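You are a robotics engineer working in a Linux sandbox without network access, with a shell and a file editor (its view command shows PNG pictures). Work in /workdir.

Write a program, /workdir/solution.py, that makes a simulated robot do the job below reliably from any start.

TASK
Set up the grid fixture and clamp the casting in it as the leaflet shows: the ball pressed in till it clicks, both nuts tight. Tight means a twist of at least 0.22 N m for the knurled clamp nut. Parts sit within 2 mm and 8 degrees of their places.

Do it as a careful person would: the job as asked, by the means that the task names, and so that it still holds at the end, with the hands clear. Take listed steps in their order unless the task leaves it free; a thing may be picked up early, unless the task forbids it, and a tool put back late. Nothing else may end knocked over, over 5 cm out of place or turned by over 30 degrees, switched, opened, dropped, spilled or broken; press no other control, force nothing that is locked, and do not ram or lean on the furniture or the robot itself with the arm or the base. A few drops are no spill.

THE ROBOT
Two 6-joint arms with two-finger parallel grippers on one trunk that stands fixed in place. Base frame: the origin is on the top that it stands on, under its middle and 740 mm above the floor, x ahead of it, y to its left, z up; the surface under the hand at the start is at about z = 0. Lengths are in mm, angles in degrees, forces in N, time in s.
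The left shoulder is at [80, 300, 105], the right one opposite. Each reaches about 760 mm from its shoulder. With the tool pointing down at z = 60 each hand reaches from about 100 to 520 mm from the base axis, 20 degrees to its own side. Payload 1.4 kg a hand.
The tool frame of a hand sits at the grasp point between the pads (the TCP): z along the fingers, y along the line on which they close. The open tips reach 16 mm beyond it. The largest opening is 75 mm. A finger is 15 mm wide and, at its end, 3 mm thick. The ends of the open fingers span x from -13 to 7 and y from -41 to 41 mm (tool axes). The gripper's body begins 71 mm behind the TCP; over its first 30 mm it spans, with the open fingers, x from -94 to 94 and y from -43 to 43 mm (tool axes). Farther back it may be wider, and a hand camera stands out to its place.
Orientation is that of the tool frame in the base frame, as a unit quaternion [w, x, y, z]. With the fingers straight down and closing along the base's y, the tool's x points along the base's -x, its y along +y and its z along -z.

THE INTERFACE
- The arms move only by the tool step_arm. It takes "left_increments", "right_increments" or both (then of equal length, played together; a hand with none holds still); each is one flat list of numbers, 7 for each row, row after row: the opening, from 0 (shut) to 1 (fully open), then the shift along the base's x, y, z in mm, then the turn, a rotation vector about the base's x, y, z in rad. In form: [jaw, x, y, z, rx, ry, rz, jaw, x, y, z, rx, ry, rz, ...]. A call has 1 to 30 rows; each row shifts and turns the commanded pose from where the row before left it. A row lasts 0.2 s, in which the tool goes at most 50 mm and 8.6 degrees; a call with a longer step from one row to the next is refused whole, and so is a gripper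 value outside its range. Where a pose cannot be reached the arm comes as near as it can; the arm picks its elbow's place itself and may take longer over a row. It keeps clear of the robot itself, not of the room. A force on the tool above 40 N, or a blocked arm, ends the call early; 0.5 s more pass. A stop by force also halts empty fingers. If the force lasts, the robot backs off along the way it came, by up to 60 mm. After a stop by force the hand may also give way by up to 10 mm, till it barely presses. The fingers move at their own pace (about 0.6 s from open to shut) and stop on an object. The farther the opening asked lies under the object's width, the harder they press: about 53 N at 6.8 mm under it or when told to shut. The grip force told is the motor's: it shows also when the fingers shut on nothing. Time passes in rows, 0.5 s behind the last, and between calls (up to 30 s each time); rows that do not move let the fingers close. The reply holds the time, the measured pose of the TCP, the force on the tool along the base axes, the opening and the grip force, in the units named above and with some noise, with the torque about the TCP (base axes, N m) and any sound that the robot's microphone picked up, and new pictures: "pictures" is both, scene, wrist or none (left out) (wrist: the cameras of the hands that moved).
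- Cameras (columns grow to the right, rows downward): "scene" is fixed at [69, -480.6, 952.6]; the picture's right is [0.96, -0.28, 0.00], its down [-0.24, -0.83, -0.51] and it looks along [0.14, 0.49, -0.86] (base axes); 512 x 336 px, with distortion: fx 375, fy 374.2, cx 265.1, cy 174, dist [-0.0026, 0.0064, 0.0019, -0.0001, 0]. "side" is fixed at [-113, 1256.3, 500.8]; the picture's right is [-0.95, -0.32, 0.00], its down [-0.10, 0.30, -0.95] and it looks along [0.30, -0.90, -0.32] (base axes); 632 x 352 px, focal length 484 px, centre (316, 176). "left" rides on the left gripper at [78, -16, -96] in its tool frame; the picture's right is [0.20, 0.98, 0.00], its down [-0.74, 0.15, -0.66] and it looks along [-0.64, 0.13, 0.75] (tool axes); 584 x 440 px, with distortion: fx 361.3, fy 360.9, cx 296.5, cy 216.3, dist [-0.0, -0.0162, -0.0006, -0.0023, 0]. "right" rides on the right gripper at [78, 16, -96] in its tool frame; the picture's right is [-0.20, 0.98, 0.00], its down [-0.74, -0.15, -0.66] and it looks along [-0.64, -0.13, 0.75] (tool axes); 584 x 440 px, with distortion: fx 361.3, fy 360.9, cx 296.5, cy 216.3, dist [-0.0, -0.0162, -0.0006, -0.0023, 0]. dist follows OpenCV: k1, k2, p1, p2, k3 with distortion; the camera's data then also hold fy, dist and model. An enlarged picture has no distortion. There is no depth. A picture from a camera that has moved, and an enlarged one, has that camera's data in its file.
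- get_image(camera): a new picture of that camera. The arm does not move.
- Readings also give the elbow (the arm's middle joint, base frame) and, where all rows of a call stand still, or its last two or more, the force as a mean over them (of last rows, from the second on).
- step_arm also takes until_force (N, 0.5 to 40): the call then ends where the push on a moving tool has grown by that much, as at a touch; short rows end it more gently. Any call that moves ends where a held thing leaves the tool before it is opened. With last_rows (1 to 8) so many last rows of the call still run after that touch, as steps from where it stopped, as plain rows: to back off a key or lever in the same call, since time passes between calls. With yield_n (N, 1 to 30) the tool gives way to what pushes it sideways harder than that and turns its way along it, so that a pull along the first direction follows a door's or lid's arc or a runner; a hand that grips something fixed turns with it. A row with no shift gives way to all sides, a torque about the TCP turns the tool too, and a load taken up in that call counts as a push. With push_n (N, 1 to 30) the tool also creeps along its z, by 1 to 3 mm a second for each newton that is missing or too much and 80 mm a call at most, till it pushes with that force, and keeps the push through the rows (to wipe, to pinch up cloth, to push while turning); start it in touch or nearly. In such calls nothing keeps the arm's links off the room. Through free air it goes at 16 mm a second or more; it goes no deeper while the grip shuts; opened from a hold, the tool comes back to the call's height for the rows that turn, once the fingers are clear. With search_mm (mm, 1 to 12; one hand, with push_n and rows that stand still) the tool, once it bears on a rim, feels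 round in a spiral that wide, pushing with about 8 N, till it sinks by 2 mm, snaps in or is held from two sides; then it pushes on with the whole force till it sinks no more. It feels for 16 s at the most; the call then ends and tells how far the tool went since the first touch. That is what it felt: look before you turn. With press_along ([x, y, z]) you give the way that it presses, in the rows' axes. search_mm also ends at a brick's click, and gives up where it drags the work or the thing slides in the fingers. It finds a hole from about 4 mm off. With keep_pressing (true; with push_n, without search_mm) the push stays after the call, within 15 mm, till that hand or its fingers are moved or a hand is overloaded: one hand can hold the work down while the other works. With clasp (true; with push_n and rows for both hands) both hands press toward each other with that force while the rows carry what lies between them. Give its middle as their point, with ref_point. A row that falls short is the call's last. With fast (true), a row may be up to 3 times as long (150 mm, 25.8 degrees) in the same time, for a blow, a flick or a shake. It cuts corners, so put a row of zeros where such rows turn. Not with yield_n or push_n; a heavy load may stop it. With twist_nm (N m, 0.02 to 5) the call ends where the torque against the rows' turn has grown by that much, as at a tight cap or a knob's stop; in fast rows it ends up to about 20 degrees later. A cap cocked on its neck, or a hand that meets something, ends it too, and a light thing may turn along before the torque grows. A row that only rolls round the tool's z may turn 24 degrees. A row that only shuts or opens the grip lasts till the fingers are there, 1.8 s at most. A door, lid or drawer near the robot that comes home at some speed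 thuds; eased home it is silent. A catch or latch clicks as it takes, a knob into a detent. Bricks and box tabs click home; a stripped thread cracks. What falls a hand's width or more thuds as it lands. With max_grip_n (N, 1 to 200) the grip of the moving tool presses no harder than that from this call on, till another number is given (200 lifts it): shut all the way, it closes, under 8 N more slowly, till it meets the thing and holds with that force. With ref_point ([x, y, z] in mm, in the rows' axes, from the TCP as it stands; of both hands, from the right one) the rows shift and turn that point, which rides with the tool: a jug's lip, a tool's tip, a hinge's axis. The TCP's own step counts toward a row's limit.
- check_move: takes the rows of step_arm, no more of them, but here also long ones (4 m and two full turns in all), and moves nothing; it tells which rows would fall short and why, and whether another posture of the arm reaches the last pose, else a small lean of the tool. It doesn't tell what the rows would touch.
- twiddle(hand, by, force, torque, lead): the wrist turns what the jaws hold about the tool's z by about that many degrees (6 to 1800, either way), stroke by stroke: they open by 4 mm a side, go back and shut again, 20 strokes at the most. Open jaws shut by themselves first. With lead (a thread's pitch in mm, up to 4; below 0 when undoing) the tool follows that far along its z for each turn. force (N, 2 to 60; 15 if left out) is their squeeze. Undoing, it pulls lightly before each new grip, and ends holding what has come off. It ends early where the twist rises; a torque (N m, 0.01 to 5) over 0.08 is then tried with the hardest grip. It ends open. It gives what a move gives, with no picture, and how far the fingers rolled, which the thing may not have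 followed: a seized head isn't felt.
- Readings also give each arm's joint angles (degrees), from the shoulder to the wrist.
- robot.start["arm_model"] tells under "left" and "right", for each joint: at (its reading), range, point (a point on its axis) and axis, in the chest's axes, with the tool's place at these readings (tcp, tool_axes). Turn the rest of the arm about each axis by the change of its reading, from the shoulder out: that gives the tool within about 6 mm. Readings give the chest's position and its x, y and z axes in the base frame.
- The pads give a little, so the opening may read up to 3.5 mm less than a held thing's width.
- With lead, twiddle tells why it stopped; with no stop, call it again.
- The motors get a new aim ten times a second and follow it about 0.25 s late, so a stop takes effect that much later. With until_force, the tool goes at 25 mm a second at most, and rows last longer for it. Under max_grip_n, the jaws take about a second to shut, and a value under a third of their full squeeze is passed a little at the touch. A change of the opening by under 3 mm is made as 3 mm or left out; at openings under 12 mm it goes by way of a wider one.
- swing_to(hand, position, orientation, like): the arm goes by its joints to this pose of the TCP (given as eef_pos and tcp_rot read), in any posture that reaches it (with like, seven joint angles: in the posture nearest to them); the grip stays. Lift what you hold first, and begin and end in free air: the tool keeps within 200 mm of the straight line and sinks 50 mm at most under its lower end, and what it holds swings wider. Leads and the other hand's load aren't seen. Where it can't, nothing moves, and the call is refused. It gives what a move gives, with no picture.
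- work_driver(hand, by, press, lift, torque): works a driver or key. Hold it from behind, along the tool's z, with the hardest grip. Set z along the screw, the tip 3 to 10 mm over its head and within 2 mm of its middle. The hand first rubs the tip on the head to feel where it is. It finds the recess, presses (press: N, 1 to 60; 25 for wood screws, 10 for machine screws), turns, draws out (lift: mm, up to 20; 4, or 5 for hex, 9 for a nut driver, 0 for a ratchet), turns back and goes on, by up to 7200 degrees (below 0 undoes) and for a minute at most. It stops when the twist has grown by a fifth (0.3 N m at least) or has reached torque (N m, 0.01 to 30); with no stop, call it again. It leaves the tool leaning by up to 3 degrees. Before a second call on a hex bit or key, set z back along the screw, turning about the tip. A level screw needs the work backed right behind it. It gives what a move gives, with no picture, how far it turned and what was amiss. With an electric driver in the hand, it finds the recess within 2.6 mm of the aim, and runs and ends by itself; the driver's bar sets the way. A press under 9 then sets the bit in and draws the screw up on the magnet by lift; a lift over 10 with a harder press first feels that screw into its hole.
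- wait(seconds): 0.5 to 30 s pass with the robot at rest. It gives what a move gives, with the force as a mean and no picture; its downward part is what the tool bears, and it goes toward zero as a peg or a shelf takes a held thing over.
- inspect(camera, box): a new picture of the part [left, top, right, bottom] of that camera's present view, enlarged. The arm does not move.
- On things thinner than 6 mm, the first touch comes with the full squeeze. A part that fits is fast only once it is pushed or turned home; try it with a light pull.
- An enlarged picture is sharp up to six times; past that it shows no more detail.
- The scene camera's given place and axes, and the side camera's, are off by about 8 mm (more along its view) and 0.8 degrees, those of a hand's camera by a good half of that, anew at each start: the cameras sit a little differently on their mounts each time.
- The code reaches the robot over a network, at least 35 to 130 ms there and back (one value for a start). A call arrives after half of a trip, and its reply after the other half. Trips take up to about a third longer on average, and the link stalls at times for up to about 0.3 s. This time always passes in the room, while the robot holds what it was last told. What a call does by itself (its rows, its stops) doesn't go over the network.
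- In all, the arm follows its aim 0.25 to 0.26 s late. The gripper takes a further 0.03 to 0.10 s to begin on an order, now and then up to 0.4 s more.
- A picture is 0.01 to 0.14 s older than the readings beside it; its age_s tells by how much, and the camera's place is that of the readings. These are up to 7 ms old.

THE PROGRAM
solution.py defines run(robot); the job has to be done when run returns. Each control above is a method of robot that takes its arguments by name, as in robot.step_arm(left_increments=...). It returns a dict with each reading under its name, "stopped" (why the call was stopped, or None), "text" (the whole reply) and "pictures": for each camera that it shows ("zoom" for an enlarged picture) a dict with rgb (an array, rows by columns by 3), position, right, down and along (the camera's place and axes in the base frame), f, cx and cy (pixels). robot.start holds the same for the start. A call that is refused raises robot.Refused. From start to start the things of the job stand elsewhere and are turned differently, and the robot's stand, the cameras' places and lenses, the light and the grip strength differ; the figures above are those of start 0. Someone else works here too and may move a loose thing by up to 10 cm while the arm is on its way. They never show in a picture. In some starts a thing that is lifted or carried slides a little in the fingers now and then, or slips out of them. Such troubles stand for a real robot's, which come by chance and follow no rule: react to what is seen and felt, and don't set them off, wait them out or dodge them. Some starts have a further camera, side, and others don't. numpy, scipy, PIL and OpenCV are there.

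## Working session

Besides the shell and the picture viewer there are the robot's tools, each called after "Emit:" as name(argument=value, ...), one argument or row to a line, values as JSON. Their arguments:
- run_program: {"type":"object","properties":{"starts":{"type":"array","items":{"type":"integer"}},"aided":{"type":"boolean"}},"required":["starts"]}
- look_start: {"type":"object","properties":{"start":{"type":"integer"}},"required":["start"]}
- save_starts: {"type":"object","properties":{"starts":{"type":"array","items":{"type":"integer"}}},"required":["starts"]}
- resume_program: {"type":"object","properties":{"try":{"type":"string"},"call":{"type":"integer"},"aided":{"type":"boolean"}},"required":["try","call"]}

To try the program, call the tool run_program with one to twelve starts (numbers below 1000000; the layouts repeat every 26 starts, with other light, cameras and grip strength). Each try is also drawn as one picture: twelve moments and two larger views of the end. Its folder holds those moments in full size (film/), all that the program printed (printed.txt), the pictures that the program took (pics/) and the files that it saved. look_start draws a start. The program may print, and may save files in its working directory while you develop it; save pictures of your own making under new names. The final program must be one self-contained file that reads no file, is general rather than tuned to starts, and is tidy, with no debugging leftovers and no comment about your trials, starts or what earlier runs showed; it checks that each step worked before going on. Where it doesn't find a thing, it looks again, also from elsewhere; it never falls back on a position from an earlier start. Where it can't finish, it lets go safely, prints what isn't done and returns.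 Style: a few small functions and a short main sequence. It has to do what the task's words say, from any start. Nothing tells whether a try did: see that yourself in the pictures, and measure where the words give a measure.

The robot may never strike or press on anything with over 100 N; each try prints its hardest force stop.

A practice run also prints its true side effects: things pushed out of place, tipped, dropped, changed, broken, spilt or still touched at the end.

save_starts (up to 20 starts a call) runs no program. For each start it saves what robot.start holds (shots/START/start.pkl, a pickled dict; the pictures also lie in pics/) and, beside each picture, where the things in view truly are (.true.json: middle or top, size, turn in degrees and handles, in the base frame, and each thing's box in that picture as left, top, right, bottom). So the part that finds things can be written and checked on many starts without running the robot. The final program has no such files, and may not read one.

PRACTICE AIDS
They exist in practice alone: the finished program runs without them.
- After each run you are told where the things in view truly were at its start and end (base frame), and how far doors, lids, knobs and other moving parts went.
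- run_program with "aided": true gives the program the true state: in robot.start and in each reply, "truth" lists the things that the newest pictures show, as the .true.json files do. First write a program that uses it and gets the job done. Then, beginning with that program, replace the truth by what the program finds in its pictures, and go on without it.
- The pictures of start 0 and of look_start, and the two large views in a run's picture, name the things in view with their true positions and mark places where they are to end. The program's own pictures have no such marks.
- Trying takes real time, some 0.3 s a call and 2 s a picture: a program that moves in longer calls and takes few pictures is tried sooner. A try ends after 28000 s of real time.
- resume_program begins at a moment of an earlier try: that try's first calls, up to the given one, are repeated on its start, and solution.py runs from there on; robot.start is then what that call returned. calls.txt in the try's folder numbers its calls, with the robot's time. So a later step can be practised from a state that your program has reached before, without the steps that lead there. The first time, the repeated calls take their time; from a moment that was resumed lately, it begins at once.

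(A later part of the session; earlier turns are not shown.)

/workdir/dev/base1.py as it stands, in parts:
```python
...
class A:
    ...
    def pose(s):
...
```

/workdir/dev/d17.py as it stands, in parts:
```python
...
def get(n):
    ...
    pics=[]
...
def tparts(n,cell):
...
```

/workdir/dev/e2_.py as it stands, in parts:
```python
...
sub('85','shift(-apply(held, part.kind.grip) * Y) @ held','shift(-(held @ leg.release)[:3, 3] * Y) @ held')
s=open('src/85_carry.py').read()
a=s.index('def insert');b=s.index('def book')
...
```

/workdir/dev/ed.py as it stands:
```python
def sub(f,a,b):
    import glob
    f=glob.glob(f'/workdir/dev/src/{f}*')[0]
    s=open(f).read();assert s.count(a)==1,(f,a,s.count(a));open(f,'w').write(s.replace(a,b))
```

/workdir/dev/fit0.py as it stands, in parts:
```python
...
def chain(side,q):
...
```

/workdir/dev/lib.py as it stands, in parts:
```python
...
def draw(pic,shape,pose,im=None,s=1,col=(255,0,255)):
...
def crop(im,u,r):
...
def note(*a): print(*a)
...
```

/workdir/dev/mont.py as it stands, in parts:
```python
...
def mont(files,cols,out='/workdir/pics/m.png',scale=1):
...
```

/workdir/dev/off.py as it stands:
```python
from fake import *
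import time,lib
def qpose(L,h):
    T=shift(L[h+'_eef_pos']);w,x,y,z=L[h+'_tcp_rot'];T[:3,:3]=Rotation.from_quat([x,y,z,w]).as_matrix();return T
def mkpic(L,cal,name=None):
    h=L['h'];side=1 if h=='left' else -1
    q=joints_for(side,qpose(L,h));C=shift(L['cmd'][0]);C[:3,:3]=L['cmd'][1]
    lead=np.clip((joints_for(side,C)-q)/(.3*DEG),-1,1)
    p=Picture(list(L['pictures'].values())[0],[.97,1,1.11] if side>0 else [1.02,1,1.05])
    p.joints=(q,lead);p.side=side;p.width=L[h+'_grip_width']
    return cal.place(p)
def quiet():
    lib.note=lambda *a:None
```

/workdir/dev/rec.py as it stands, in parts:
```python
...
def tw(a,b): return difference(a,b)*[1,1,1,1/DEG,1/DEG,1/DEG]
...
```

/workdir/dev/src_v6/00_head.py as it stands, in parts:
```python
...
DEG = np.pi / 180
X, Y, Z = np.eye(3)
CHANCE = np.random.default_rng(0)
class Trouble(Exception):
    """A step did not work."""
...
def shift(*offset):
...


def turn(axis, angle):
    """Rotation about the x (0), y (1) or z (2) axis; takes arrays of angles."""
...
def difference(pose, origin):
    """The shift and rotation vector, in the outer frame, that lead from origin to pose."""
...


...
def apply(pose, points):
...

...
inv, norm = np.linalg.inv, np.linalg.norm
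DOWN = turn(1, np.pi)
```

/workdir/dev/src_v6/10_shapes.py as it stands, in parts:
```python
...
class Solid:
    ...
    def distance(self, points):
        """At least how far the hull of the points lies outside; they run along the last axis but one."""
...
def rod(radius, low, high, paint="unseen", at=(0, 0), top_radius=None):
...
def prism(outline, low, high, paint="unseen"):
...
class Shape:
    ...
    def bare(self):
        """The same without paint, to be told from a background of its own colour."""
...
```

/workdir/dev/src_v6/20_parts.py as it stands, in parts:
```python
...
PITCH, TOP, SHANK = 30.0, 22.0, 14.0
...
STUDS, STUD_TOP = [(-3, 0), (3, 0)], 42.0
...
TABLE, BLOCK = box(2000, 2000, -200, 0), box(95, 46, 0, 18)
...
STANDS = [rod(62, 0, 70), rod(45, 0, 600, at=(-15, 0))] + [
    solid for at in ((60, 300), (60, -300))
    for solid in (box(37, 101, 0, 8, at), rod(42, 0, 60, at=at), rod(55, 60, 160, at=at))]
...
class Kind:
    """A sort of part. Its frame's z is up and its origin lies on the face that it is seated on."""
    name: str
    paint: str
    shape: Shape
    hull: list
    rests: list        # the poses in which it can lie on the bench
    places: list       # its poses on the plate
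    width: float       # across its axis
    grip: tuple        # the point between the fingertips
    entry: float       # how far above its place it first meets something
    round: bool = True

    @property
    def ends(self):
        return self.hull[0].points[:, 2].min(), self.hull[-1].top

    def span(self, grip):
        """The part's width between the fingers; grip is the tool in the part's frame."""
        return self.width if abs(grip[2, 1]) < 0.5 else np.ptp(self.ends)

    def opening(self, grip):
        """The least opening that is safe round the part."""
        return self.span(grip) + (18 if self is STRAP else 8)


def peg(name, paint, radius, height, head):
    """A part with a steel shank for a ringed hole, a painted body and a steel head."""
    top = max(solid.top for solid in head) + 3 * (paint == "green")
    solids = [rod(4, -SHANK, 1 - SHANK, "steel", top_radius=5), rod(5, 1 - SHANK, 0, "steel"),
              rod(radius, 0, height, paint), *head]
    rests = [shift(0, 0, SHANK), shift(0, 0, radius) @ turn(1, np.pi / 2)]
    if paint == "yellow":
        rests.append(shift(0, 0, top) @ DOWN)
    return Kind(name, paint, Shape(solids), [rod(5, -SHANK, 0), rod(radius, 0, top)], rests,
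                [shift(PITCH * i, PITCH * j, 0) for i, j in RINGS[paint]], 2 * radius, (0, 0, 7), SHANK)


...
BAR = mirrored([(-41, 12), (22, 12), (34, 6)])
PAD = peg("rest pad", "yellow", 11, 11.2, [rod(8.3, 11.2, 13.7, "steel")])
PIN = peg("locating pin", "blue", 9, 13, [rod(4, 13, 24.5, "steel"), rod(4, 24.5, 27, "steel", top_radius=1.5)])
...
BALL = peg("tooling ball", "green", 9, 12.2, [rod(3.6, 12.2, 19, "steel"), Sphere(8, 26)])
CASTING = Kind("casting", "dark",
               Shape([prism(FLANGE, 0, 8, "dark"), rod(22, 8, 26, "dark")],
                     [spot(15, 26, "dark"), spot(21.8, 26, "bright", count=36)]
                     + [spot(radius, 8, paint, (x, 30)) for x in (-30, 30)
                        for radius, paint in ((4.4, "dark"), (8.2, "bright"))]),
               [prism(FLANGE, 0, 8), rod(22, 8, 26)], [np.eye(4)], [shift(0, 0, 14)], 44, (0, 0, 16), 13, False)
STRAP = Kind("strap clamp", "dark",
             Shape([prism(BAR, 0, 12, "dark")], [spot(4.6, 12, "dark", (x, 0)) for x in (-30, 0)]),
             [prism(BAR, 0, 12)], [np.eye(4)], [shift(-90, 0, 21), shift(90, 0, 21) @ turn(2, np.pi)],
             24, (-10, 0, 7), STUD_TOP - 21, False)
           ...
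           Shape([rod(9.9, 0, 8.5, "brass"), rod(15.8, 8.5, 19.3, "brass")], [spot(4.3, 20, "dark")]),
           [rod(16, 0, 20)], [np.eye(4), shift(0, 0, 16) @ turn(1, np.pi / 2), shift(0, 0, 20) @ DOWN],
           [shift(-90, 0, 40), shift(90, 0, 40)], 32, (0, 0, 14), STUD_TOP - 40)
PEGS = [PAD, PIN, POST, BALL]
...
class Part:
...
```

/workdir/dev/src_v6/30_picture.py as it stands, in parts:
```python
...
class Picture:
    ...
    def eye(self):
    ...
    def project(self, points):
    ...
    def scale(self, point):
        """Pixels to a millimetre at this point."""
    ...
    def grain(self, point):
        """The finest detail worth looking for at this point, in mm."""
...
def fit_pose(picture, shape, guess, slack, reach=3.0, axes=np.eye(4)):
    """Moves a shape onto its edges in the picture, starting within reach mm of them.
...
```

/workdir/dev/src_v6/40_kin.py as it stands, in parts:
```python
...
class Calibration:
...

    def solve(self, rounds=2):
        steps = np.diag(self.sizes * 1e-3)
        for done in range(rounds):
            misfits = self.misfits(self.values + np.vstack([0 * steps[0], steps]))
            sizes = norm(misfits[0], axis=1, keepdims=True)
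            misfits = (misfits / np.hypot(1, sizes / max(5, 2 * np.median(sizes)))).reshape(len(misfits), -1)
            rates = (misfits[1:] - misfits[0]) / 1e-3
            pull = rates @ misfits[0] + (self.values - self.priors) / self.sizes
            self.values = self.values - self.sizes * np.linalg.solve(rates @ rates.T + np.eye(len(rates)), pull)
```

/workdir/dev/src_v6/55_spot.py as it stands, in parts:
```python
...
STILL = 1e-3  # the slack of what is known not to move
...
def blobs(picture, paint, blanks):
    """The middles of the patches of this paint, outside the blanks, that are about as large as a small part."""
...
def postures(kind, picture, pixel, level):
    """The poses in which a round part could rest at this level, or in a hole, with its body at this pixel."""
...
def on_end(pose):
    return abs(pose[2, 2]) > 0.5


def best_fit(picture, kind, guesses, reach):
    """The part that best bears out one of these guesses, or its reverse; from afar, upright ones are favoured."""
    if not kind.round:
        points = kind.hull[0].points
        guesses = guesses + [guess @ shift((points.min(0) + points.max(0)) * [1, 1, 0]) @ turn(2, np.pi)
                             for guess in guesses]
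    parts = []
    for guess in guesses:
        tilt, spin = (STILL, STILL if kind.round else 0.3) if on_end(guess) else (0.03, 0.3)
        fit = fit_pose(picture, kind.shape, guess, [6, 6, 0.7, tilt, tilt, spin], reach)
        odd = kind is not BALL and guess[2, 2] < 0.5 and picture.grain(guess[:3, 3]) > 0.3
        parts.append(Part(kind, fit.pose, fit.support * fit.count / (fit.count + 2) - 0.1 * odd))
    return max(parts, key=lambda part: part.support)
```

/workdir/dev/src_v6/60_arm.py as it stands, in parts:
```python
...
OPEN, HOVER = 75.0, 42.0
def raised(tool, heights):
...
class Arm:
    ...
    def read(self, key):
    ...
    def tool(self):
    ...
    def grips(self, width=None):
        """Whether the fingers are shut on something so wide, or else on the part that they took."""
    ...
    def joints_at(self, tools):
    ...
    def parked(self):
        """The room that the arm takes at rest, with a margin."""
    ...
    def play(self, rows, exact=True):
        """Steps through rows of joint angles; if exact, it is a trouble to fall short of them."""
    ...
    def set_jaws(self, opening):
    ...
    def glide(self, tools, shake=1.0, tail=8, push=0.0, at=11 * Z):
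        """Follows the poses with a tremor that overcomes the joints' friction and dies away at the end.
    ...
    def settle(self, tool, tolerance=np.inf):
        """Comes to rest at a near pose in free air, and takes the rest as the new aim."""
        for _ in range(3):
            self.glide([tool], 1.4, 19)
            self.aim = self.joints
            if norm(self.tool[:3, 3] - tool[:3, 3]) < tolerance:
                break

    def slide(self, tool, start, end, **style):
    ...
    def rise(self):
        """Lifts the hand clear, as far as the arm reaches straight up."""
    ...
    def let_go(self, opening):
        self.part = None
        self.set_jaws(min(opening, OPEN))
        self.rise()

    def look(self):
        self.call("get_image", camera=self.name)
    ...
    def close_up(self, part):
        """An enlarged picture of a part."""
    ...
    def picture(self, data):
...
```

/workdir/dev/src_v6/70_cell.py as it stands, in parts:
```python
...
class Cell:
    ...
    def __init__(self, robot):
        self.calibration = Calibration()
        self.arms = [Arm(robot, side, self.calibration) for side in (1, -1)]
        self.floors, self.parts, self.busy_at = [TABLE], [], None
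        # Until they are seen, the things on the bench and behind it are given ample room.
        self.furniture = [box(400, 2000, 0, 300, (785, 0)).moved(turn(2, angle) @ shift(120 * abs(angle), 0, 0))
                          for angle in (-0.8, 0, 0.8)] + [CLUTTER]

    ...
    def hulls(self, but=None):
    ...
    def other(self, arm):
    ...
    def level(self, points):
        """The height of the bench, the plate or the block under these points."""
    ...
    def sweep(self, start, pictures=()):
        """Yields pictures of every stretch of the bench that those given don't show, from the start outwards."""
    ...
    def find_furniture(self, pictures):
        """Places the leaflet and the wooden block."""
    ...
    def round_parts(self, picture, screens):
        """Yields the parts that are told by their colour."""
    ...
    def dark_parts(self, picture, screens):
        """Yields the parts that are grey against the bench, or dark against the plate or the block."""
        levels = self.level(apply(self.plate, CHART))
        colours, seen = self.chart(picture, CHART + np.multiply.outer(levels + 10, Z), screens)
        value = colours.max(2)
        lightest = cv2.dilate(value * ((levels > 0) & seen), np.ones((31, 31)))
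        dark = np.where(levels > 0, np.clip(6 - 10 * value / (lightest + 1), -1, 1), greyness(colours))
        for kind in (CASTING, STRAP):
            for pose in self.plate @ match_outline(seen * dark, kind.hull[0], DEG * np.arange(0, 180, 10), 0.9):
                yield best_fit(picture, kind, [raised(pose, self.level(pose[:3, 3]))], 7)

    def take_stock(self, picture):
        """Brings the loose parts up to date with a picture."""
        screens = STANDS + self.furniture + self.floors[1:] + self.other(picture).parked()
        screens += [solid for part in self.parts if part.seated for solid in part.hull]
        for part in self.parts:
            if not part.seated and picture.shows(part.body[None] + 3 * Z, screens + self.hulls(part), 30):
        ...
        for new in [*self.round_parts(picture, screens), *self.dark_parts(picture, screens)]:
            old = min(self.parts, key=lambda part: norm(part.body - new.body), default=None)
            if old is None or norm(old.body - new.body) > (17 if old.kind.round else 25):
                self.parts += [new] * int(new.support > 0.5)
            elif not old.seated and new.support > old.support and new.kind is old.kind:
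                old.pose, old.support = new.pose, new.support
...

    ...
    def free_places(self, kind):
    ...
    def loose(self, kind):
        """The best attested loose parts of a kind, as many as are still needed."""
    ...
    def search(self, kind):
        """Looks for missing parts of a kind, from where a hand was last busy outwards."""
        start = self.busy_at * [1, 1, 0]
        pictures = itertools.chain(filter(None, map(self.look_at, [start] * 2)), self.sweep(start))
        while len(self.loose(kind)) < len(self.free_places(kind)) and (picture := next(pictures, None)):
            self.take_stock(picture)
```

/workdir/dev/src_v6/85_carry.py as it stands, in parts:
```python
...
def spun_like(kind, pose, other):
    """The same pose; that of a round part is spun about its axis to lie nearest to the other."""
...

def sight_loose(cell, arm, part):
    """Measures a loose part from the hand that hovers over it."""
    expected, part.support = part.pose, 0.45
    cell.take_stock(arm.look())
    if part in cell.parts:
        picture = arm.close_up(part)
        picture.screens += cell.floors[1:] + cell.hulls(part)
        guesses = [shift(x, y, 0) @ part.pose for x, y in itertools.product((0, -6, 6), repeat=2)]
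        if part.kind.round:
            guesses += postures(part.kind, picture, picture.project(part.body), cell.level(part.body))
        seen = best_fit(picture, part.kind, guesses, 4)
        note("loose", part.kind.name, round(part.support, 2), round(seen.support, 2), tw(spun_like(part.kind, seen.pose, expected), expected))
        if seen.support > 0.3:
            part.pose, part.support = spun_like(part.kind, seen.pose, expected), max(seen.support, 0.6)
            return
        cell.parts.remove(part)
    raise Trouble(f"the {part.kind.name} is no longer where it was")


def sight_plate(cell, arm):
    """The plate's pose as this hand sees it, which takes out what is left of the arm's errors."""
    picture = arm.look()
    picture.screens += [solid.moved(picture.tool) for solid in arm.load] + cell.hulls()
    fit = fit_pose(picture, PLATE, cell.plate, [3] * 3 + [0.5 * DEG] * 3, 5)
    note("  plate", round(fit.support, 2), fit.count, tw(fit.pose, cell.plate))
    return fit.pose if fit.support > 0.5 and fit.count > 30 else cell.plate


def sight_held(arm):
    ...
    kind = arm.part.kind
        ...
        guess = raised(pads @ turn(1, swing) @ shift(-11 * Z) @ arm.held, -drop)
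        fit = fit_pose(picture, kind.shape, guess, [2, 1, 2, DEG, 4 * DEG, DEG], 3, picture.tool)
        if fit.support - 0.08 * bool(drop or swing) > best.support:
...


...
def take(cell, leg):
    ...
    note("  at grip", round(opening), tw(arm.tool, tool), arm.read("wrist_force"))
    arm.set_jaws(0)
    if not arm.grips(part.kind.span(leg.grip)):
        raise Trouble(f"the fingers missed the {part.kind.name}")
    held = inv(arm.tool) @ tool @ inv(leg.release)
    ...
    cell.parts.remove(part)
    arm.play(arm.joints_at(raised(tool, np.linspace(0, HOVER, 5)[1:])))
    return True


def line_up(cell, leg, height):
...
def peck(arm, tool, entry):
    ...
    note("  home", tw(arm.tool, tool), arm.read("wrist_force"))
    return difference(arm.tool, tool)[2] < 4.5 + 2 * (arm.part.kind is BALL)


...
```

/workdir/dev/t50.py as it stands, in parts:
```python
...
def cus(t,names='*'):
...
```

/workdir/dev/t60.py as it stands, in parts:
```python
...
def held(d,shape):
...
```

```bash
cd /workdir/dev; python3 - <<'E'
from ed import sub
sub('00','X, Y, Z = np.eye(3)','Y, Z = np.eye(3)[1:]')
sub('40','''    def solve(self, rounds=2):
        steps = np.diag(self.sizes * 1e-3)
        for done in range(rounds):''','''    def solve(self):
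        steps = np.diag(self.sizes * 1e-3)
        for _ in range(2):''')
# rests
sub('20','''    rests: list        # the poses in which it can lie on the bench
''','''    leans: tuple       # the degrees by which it may be tipped over when it rests on the bench
''')
sub('20','''    @property
    def ends(self):''','''    @property
    def rests(self):
        points = np.vstack([solid.points for solid in self.shape.solids])
        return [shift(0, 0, -apply(pose, points)[:, 2].min()) @ pose for pose in turn(1, DEG * np.array(self.leans))]

    @property
    def ends(self):''')
sub('20','''def peg(name, paint, radius, height, head):''','''def peg(name, paint, radius, height, head, leans=(0, 90)):''')
sub('20','''    rests = [shift(0, 0, SHANK), shift(0, 0, radius) @ turn(1, np.pi / 2)]
    if paint == "yellow":
        rests.append(shift(0, 0, top) @ DOWN)
    return Kind(name, paint, Shape(solids), [rod(5, -SHANK, 0), rod(radius, 0, top)], rests,''','''    return Kind(name, paint, Shape(solids), [rod(5, -SHANK, 0), rod(radius, 0, top)], leans,''')
sub('20','''[rod(8.3, 11.2, 13.7, "steel")])''','''[rod(8.3, 11.2, 13.7, "steel")], (0, 90, 180, 66, 137))''')
sub('20','''rod(22, 8, 26)], [np.eye(4)], [shift''','''rod(22, 8, 26)], (0,), [shift''')
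sub('20','''[prism(BAR, 0, 12)], [np.eye(4)], [shift''','''[prism(BAR, 0, 12)], (0,), [shift''')
sub('20','''           [rod(16, 0, 20)], [np.eye(4), shift(0, 0, 16) @ turn(1, np.pi / 2), shift(0, 0, 20) @ DOWN],
           [shift(-90, 0, 40), shift(90, 0, 40)], 32, (0, 0, 14), STUD_TOP - 40)''','''           [rod(16, 0, 20)], (0, 90, 180, 55), [shift(-90, 0, 40), shift(90, 0, 40)], 32, (0, 0, 14), STUD_TOP - 40)''')
sub('55','return abs(pose[2, 2]) > 0.5','return abs(pose[2, 2]) > 0.9')
sub('55','''    parts = []
    for guess in guesses:
        tilt, spin = (STILL, STILL if kind.round else 0.3) if on_end(guess) else (0.03, 0.3)
        fit = fit_pose(picture, kind.shape, guess, [6, 6, 0.7, tilt, tilt, spin], reach)
        odd = kind is not BALL and guess[2, 2] < 0.5 and picture.grain(guess[:3, 3]) > 0.3
        parts.append(Part(kind, fit.pose, fit.support * fit.count / (fit.count + 2) - 0.1 * odd))
    return max(parts, key=lambda part: part.support)''','''    offers = []
    for guess in guesses:
        if kind.round:
            slack = [0.7, STILL, STILL, STILL] if on_end(guess) else [0.7, 0.03, 0.03, 0.3]
        else:
            slack = [4, 0.1, 0.1, 0.3] if guess[2, 3] > TOP + 3 else [0.7, STILL, STILL, 0.3]
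        fit = fit_pose(picture, kind.shape, guess, [6, 6, *slack], reach)
        part = Part(kind, fit.pose, fit.support * fit.count / (fit.count + 2))
        odd = kind is not BALL and guess[2, 2] < 0.9 and picture.grain(guess[:3, 3]) > 0.3
        offers.append((part.support - 0.1 * odd, part))
    return max(offers, key=lambda offer: offer[0])[1]''')
sub('70','''                yield best_fit(picture, kind, [raised(pose, self.level(pose[:3, 3]))], 7)''','''                level = self.level(pose[:3, 3])
                perches = [0, 14, 21, 28] if level == TOP else [0]
                slides = (picture.eye - pose[:3, 3]) / picture.eye[2]
                yield best_fit(picture, kind, [shift(height * slides) @ raised(pose, level) for height in perches], 7)''')
# arm
sub('60','''        for _ in range(3):
            self.glide([tool], 1.4, 19)
            self.aim = self.joints
            if norm(self.tool[:3, 3] - tool[:3, 3]) < tolerance:
                break
''','''        miss = np.inf
        for _ in range(3):
            self.glide([tool], 1.4, 19)
            last, miss = miss, norm(self.tool[:3, 3] - tool[:3, 3])
            if miss > max(0.6 * last, 6):
                raise Trouble(f"something is in the {self.name} hand's way")
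            self.aim = self.joints
            if miss < tolerance:
                break
''')
sub('60','''        self.set_jaws(min(opening, OPEN))
        self.rise()
''','''        self.set_jaws(min(opening, OPEN))
        self.rise()
        self.aim = self.joints
''')
sub('85','''    arm.set_jaws(0)
    if not arm.grips(part.kind.span(leg.grip)):''','''    arm.set_jaws(0)
    cell.parts.remove(part)
    if not arm.grips(part.kind.span(leg.grip)):''')
sub('85','''    cell.parts.remove(part)
    arm.play(arm.joints_at(raised(tool, np.linspace(0, HOVER, 5)[1:])))
    return True''','''    arm.play(arm.joints_at(raised(tool, np.linspace(0, HOVER, 5)[1:])))
    if part.kind is CASTING:
        arm.settle(raised(tool, HOVER), 5)  # makes up for the arm's sag under the weight
    return True''')
sub('85','''    return difference(arm.tool, tool)[2] < 4.5 + 2 * (arm.part.kind is BALL)''','''    miss = difference(arm.tool, tool)
    return miss[2] < 4.5 + 2 * (arm.part.kind is BALL) and norm(miss[:2]) < 6''')
E
cd /workdir; python3 - <<'E'
import glob,re,numpy as np
v=[]
for d in sorted(glob.glob('runs/03*')):
    T=open(d+'/notes.txt').read().split('\n')
    for l in T:
        m=re.search(r'  home \[([^\]]*)\]',l)
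        if m:
            a=np.array(m.group(1).split(),float)
            if a[2]<6.5: v.append((np.hypot(*a[:2]).round(1),d[5:],l[:70]))
v.sort(reverse=True);print(len(v));print(*v[:12],sep='\n')
E
```

```text
271
(np.float64(11.1), '031_start16', '[389 832]   home [-9.79 -5.22  2.1  -0.34  1.66 -0.01] [-6.6 -6.3  1. ')
(np.float64(3.0), '030_start13', '[368 752]   home [ 2.97  0.63  3.04  0.35 -0.81 -0.22] [ 1.  -2.3  0.3')
(np.float64(2.9), '030_start6', '[388 826]   home [ 1.87 -2.24  2.96 -0.81 -0.46  0.09] [-0.7 -0.1 -1.1')
(np.float64(2.8), '030_start15', '[386 842]   home [-1.86  2.12  1.19  0.87  0.47  0.11] [ 1.8 -0.4  1.1')
(np.float64(2.7), '031_start36', '[462 1052]   home [ 2.23  1.48  0.99 -0.13  0.03  0.06] [-1.3  3.3 -0.')
(np.float64(2.5), '031_start40', '[441 903]   home [ 2.5  -0.01  1.52 -0.05 -0.23 -0.15] [ 0.9  1.  -0.4')
(np.float64(2.5), '031_start36', '[779 1828]   home [ 2.44  0.55  2.1   0.61 -0.73 -0.34] [2.9 3.7 3. ]')
(np.float64(2.3), '031_start35', '[314 659]   home [-0.69 -2.2   0.1  -0.56 -0.06 -0.63] [ 3.  -2.9  0.1')
(np.float64(2.3), '031_start35', '[265 542]   home [ 0.69  2.22  0.91 -0.1   0.04  0.31] [-1.7  1.4 -0.8')
(np.float64(2.3), '031_start26', '[363 766]   home [ 1.65  1.55  0.97  0.35 -0.59 -0.17] [-0.4 -0.6 -0.5')
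(np.float64(2.2), '031_start34', '[391 800]   home [ 2.19 -0.47  1.46 -0.05 -0.92 -0.41] [ 0.8  0.8 -1.3')
(np.float64(2.2), '031_start34', '[293 592]   home [ 0.83 -2.07  1.92 -0.05 -0.46 -0.26] [4.5 1.8 0.8]')
```

```bash
cd /workdir/dev; export OMP_NUM_THREADS=1 OPENBLAS_NUM_THREADS=1; python3 - <<'E'
from ed import sub
sub('85','norm(miss[:2]) < 6','norm(miss[:2]) < 5')
E
cat > t61.py <<'E'
from t60 import *
ims=[]
for run,ns in (('031_start36',(324,346,357)),('030_start12',(243,))):
    for d in cus('held',run):
        if d['n'] in ns:
            for sh in (d['K'].shape,d['K'].shape.bare()):
                f=held(d,sh);im=draw(d['pic'],sh,f.pose);cv2.putText(im,f"{d['n']} {f.support:.2f}",(5,25),0,.7,(255,0,0),2);ims.append(im)
mont(ims,4,scale=.8)
E
python3 t61.py
```

```text
(no output)
```

View /workdir/pics/m.png

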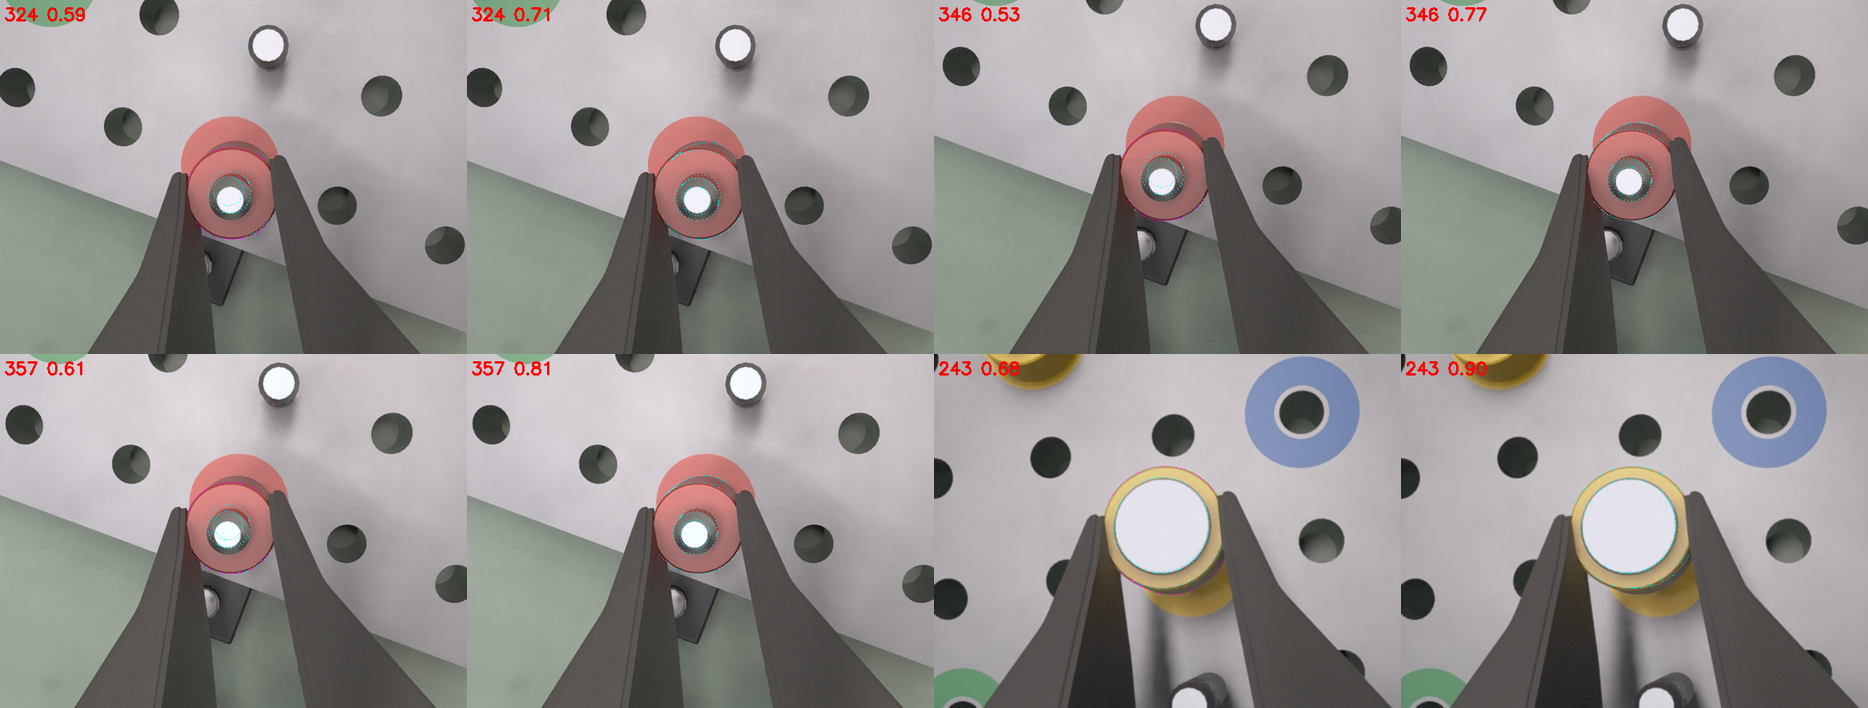

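```bash
cd /workdir/dev; export OMP_NUM_THREADS=1 OPENBLAS_NUM_THREADS=1; python3 - <<'E'
from ed import sub
sub('85','fit = fit_pose(picture, kind.shape, guess, [2, 1, 2,','fit = fit_pose(picture, kind.shape.bare(), guess, [2, 1, 2,')
s=open('src/85_carry.py').read()
a=s.index('def sight_loose');b=s.index('def sight_plate')
s=s[:a]+'''def sight_loose(cell, arm, part):
    """Measures a loose part from the hand that hovers over it."""
    kind, expected = part.kind, part.pose
    cell.parts.remove(part)
    cell.take_stock(arm.look())
    twin = cell.twin(part)
    if twin and twin.kind is kind and not twin.seated:
        cell.parts.remove(twin)
        part.pose = twin.pose
    picture = arm.close_up(part)
    picture.screens += cell.floors[1:] + cell.hulls()
    guesses = [shift(x, y, 0) @ part.pose for x, y in itertools.product((0, -6, 6), repeat=2)]
    if kind.round:
        pixels = np.vstack([picture.project(part.body), blobs(picture, kind.paint, [])])
        for pixel in pixels[norm(pixels - pixels[0], axis=1) < 17 * picture.scale(part.body)]:
            guesses += postures(kind, picture, pixel, cell.level(part.body))
    seen = best_fit(picture, kind, guesses, 4)
    note("loose", kind.name, round(twin.support if twin else 0, 2), round(seen.support, 2), tw(spun_like(kind, seen.pose, expected), expected))
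    if seen.support < 0.3:
        raise Trouble(f"the {kind.name} is no longer where it was")
    part.pose, part.support = spun_like(kind, seen.pose, expected), max(seen.support, 0.6)
    cell.parts.append(part)


'''+s[b:]
open('src/85_carry.py','w').write(s)
sub('70','''    def take_stock(self, picture):
        """Brings the loose parts up to date with a picture."""''','''    def twin(self, part):
        """The known part, if any, that takes up the same room."""
        near = min(self.parts, key=lambda other: norm(other.body - part.body), default=None)
        return near if near and norm(near.body - part.body) < (17 if near.kind.round else 25) else None

    def take_stock(self, picture):
        """Brings the loose parts up to date with a picture."""''')
sub('70','''            old = min(self.parts, key=lambda part: norm(part.body - new.body), default=None)
            if old is None or norm(old.body - new.body) > (17 if old.kind.round else 25):
                self.parts += [new] * int(new.support > 0.5)
''','''            old = self.twin(new)
            if not old:
                (self.parts if new.support > 0.5 else self.glimpses).append(new)
''')
sub('70','self.floors, self.parts, self.busy_at = [TABLE], [], None','self.floors, self.parts, self.glimpses, self.busy_at = [TABLE], [], [], None')
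sub('70','''        """Looks for missing parts of a kind, from where a hand was last busy outwards."""
        start = self.busy_at * [1, 1, 0]
        pictures = itertools.chain(filter(None, map(self.look_at, [start] * 2)), self.sweep(start))
        while len(self.loose(kind)) < len(self.free_places(kind)) and (picture := next(pictures, None)):
            self.take_stock(picture)
''','''        """Looks for missing parts of a kind, from where a hand was last busy outwards.

        If none is seen for sure, the likeliest glimpse of one is followed up.
        """
        start, self.glimpses = self.busy_at * [1, 1, 0], []
        pictures = itertools.chain(filter(None, map(self.look_at, [start] * 2)), self.sweep(start))
        while len(self.loose(kind)) < len(self.free_places(kind)) and (picture := next(pictures, None)):
            self.take_stock(picture)
        glimpses = [part for part in self.glimpses if part.kind is kind and part.support > 0.2 and not self.twin(part)]
        if not self.loose(kind):
            self.parts += sorted(glimpses, key=lambda part: part.support)[-1:]
''')
E
cat t56.py; cat > t62.py <<'E'
from t50 import *
ims=[]
for d in cus('loose','031_start17'):
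    pic=d['pic'];K=d['K'];part=Part(K,d['pose'])
    lev=lambda p:max((f.distance((p*[1,1,0])[None])<1e-6)*f.top for f in d['floors'])
    g=[shift(x,y,0)@part.pose for x,y in itertools.product((0,-6,6),repeat=2)]
    px=np.vstack([pic.project(part.body),blobs(pic,K.paint,[])])
    for p in px[norm(px-px[0],axis=1)<17*pic.scale(part.body)]: g+=postures(K,pic,p,lev(part.body))
    t=time.time();s=best_fit(pic,K,g,4)
    print(d['n'],round(d['sup'],2),round(s.support,2),np.arccos(s.pose[2,2])/DEG,len(g),time.time()-t)
    im=draw(pic,K.shape,s.pose);cv2.putText(im,f"{d['n']} {s.support:.2f}",(5,25),0,.7,(255,0,0),2);ims.append(im)
mont(ims,4,scale=.8)
E
python3 t62.py
```

```text
from d17 import *
lib.note=lambda *a:None
for n in map(int,sys.argv[1:]):
    cell,pics=get(n);cell.find_furniture(pics)
    for p in pics: cell.take_stock(p)
    T=tparts(n,cell);o=[]
    for t in T:
        m=min(cell.parts,key=lambda p:norm(p.body-t.body))
        if norm(m.body-t.body)>12 or m.kind is not t.kind: o.append(('MISS',t.kind.name,t.body))
        elif abs(m.pose[2,2]-t.pose[2,2])>.3: o.append(('POSTURE',t.kind.name,t.body))
    for p in cell.parts:
        if min(norm(p.body-t.body) for t in T)>12: o.append(('EXTRA',p.kind.name,p.body,round(p.support,2)))
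    print(n,len(T),len(cell.parts),round(min(p.support for p in cell.parts),2),o,flush=True)
145 0.85 0.85 0.014207321670033742 85 4.31408953666687
169 0.89 0.89 0.04051442224361937 85 4.420124292373657
199 0.6 0.4 61.42675902502761 85 4.274214506149292
205 0.85 0.87 0.025918765361570464 85 4.305782318115234
229 0.6 0.46 63.51916088485357 85 4.03438138961792
234 0.45 0.5 62.12889248519739 85 3.7790141105651855
335 0.6 0.41 135.31510190459645 85 3.9726905822753906
```

View /workdir/pics/m.png

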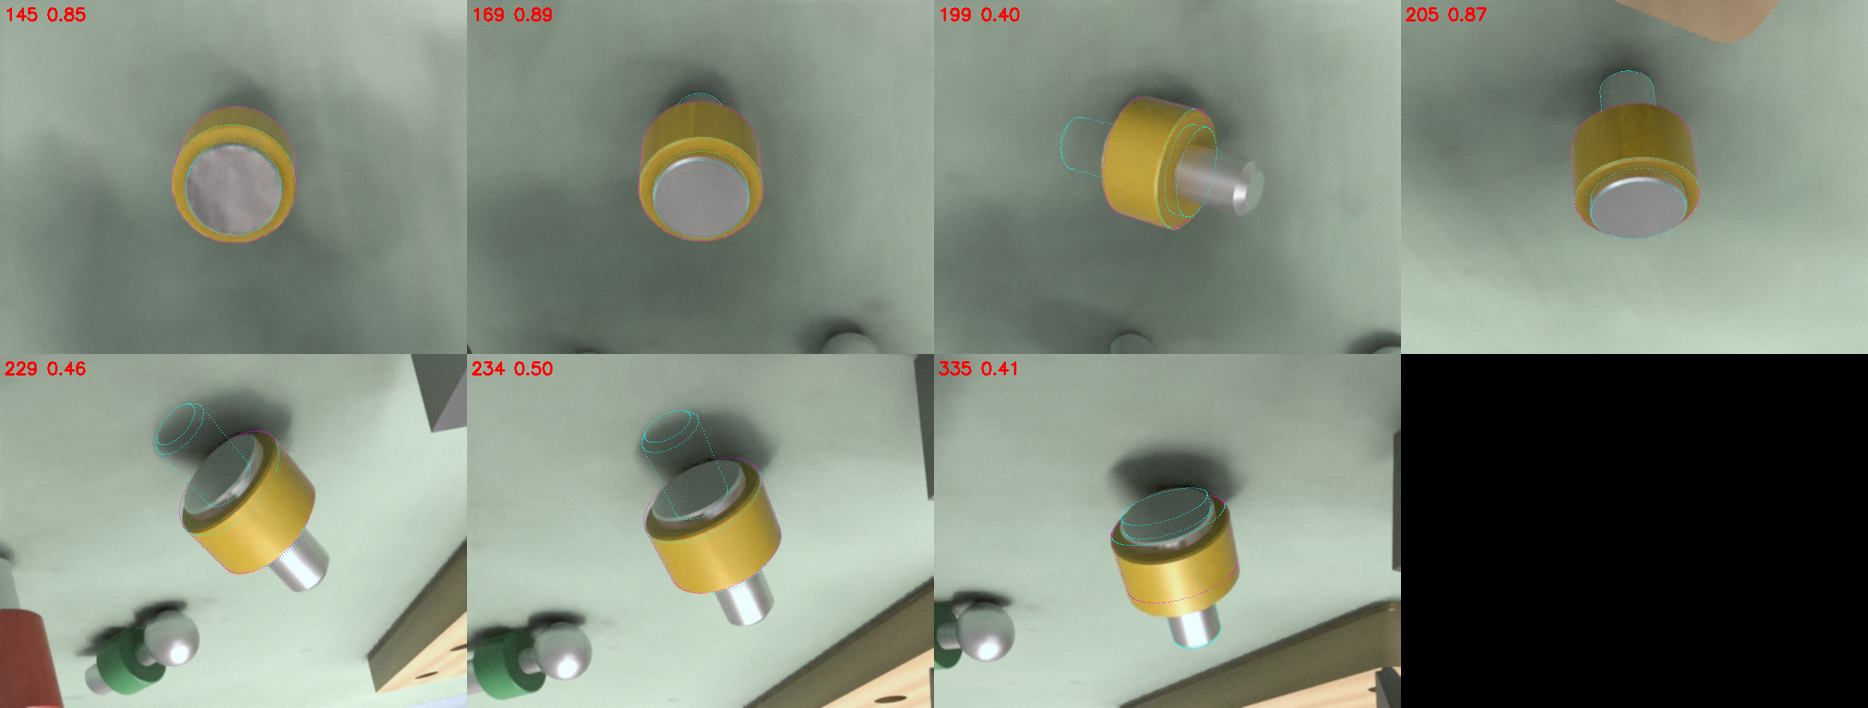

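```bash
cd /workdir/dev; export OMP_NUM_THREADS=1 OPENBLAS_NUM_THREADS=1; cat > t63.py <<'E'
from t50 import *
ims=[]
for d in cus('loose','031_start17'):
    if d['n'] not in (199,229,234,335): continue
    pic=d['pic'];K=d['K'];part=Part(K,d['pose'])
    K.leans=(110,120,130)
    g=[]
    for p in blobs(pic,K.paint,[]): g+=postures(K,pic,p,0)
    fits=[fit_pose(pic,K.shape,x,[6,6,2,.2,.2,.3],4) for x in g]
    s=max(fits,key=lambda f:f.support)
    pts=np.vstack([x.points for x in K.shape.solids])
    print(d['n'],round(s.support,2),np.arccos(s.pose[2,2])/DEG,'low',[apply(s.pose,x.points)[:,2].min().round(1) for x in K.shape.solids])
    im=draw(pic,K.shape,s.pose);cv2.putText(im,f"{d['n']} {s.support:.2f}",(5,25),0,.7,(255,0,0),2);ims.append(im)
mont(ims,4,scale=.8)
E
python3 t63.py; grep -n "rest pad" ../runs/031_start17/printed.txt | head
```

```text
199 0.77 123.81968333044311 low [np.float64(20.9), np.float64(13.6), np.float64(2.4), np.float64(3.3)]
229 0.88 123.33780594175177 low [np.float64(20.0), np.float64(12.9), np.float64(1.7), np.float64(2.6)]
234 0.9 123.50193234217845 low [np.float64(20.1), np.float64(13.0), np.float64(1.8), np.float64(2.7)]
335 0.9 123.59219165450455 low [np.float64(20.4), np.float64(13.2), np.float64(2.0), np.float64(2.9)]
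1:Stopped: no loose rest pad is to be seen. Not done: rest pad, locating pin, heel post, tooling ball, casting, strap clamp, clamp nut
```

View /workdir/pics/m.png

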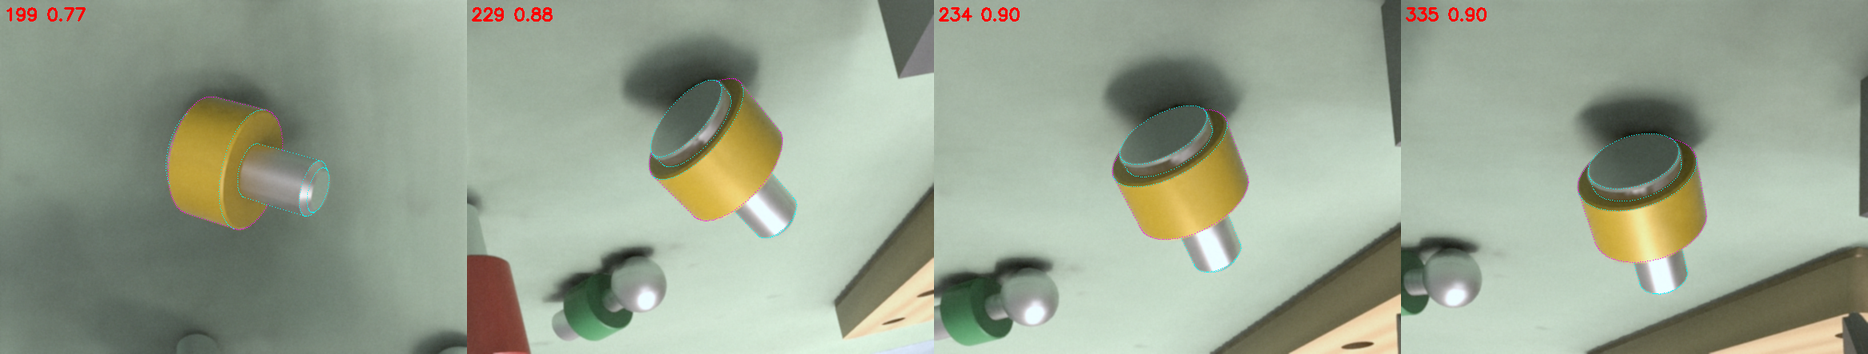

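```bash
cd /workdir/dev; export OMP_NUM_THREADS=1 OPENBLAS_NUM_THREADS=1; python3 - <<'E'
from ed import sub
sub('20','(0, 90, 180, 66, 137)','(0, 90, 180, 67, 124)')
sub('20','(0, 90, 180, 55)','(0, 90, 180, 54)')
sub('55','else [0.7, 0.03, 0.03, 0.3]','else [1, 0.05, 0.05, 0.3]')
E
python3 t62.py; cat d17.py | head -40; (timeout 500 python3 t56.py 1 5 7 8 11 > o1.txt 2>&1 & timeout 500 python3 t56.py 12 13 14 16 17 > o2.txt 2>&1; wait); cat o1.txt o2.txt
```

```text
145 0.85 0.85 0.014207321670033742 85 4.6593873500823975
169 0.89 0.89 0.04051442224361937 85 4.6995933055877686
199 0.6 0.76 123.78332129239698 85 4.515435695648193
205 0.85 0.87 0.025918765361570464 85 4.406225919723511
229 0.6 0.85 123.37897663638907 85 4.492457389831543
234 0.45 0.9 123.53988271978399 85 4.270374774932861
335 0.6 0.89 123.56915524703147 85 4.607783794403076
from t15 import *
import lib
S17=[1,5,7,8,11,12,13,14,16,17]
def get(n):
    D=pickle.load(open(f'c17_{n}.pkl','rb'));cell=Cell(Fake(n));cell.calibration.values=D['values'];cell.calibration.plate_known=True
    pics=[]
    for d,side,j,w in D['pics']:
        p=Picture(d,D['gains'][side]);p.side,p.joints,p.width=side,j,w;pics.append(cell.calibration.place(p))
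    return cell,pics
def tplate(s):
    b=[t for t in truth(s) if 'block' in t['name']]
    if s==5: return shift(350,-35,22)@turn(2,-90*DEG)
    b=b[0];return shift(*b['centre'][:2],22)@turn(2,b['yaw']*DEG)@shift(295,20,0)
def tparts(n,cell):
    G=cell.plate@inv(tplate(n))
    return [Part(kind_of(t),G@true_pose(t)) for t in truth(n) if kind_of(t)]
1 13 14 0.54 [('MISS', 'rest pad', array([431.91, 271.42,  11.  ])), ('EXTRA', 'rest pad', array([425.25, 281.5 ,  11.13]), np.float64(0.78)), ('EXTRA', 'heel post', array([321.43,  90.98,  30.6 ]), np.float64(0.54))]
5 13 13 0.46 []
7 13 14 0.59 [('EXTRA', 'rest pad', array([483.91, 140.8 ,  11.58]), np.float64(0.59))]
8 13 13 0.72 []
11 13 15 0.55 [('EXTRA', 'rest pad', array([473.51,  45.82,  20.93]), np.float64(0.66)), ('EXTRA', 'rest pad', array([226.78,  67.69,   6.7 ]), np.float64(0.55))]
12 13 13 0.65 []
13 13 13 0.64 []
14 13 13 0.57 [('MISS', 'strap clamp', array([ 391.47, -520.22,    7.  ])), ('EXTRA', 'rest pad', array([359.58, -82.54,  32.9 ]), np.float64(0.57))]
16 13 13 0.74 []
17 13 19 0.41 [('MISS', 'rest pad', array([395.97, 146.95,  21.  ])), ('EXTRA', 'rest pad', array([ 321.72, -283.07,   33.47]), np.float64(0.5)), ('EXTRA', 'rest pad', array([ 144.28, -199.87,   21.22]), np.float64(0.43)), ('EXTRA', 'rest pad', array([ 318.83, -249.75,   33.17]), np.float64(0.61)), ('EXTRA', 'locating pin', array([ 203.23, -155.  ,   21.37]), np.float64(0.41)), ('EXTRA', 'rest pad', array([ 348.95, -188.48,   32.87]), np.float64(0.66)), ('EXTRA', 'rest pad', array([ 347.65, -308.97,   35.51]), np.float64(0.66)), ('EXTRA', 'rest pad', array([401.15, 153.25,   6.98]), np.float64(0.76))]
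```

```bash
cd /workdir/dev; export OMP_NUM_THREADS=1 OPENBLAS_NUM_THREADS=1; (SRC=src_v6 timeout 500 python3 t56.py 1 5 7 8 11 > o1.txt 2>&1 & SRC=src_v6 timeout 500 python3 t56.py 12 13 14 16 17 > o2.txt 2>&1; wait); cat o1.txt o2.txt
```

```text
1 13 13 0.64 [('MISS', 'rest pad', array([431.91, 271.42,  11.  ])), ('EXTRA', 'rest pad', array([425.27, 281.47,  11.12]), np.float64(0.66))]
5 13 13 0.46 []
7 13 13 0.61 []
8 13 13 0.72 []
11 13 14 0.66 [('EXTRA', 'rest pad', array([473.51,  45.82,  20.93]), np.float64(0.66))]
12 13 13 0.65 []
13 13 13 0.64 []
14 13 12 0.66 [('MISS', 'strap clamp', array([ 391.47, -520.22,    7.  ]))]
16 13 13 0.74 []
17 13 15 0.41 [('EXTRA', 'rest pad', array([ 144.28, -199.87,   21.22]), np.float64(0.43)), ('EXTRA', 'locating pin', array([ 203.23, -155.  ,   21.37]), np.float64(0.41))]
```

```bash
cd /workdir/dev; export OMP_NUM_THREADS=1 OPENBLAS_NUM_THREADS=1; cat > t64.py <<'E'
from d17 import *
lib.note=lambda *a:None
ims=[]
for n in map(int,sys.argv[1:]):
    cell,pics=get(n);cell.find_furniture(pics);T=tparts(n,cell)
    for i,p in enumerate(pics):
        screens = STANDS + cell.furniture + cell.floors[1:] + cell.other(p).parked()
        for new in cell.round_parts(p,screens):
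            t=min(T,key=lambda t:norm(new.body-t.body))
            if new.support>.5 and (norm(new.body-t.body)>17 or abs(new.pose[2,2]-t.pose[2,2])>.3):
                im=draw(p,new.kind.shape,new.pose,s=4);im=crop(im,(p.project(new.body)+.5)*4,130)
                cv2.putText(im,f"{n}/{i} {new.kind.name[:6]} {new.support:.2f} {np.arccos(new.pose[2,2])/DEG:.0f}",(5,20),0,.6,(255,0,0),2);ims.append(im)
mont(ims,7)
E
timeout 550 python3 t64.py 17 14 1 7 11
```

```text
(no output)
```

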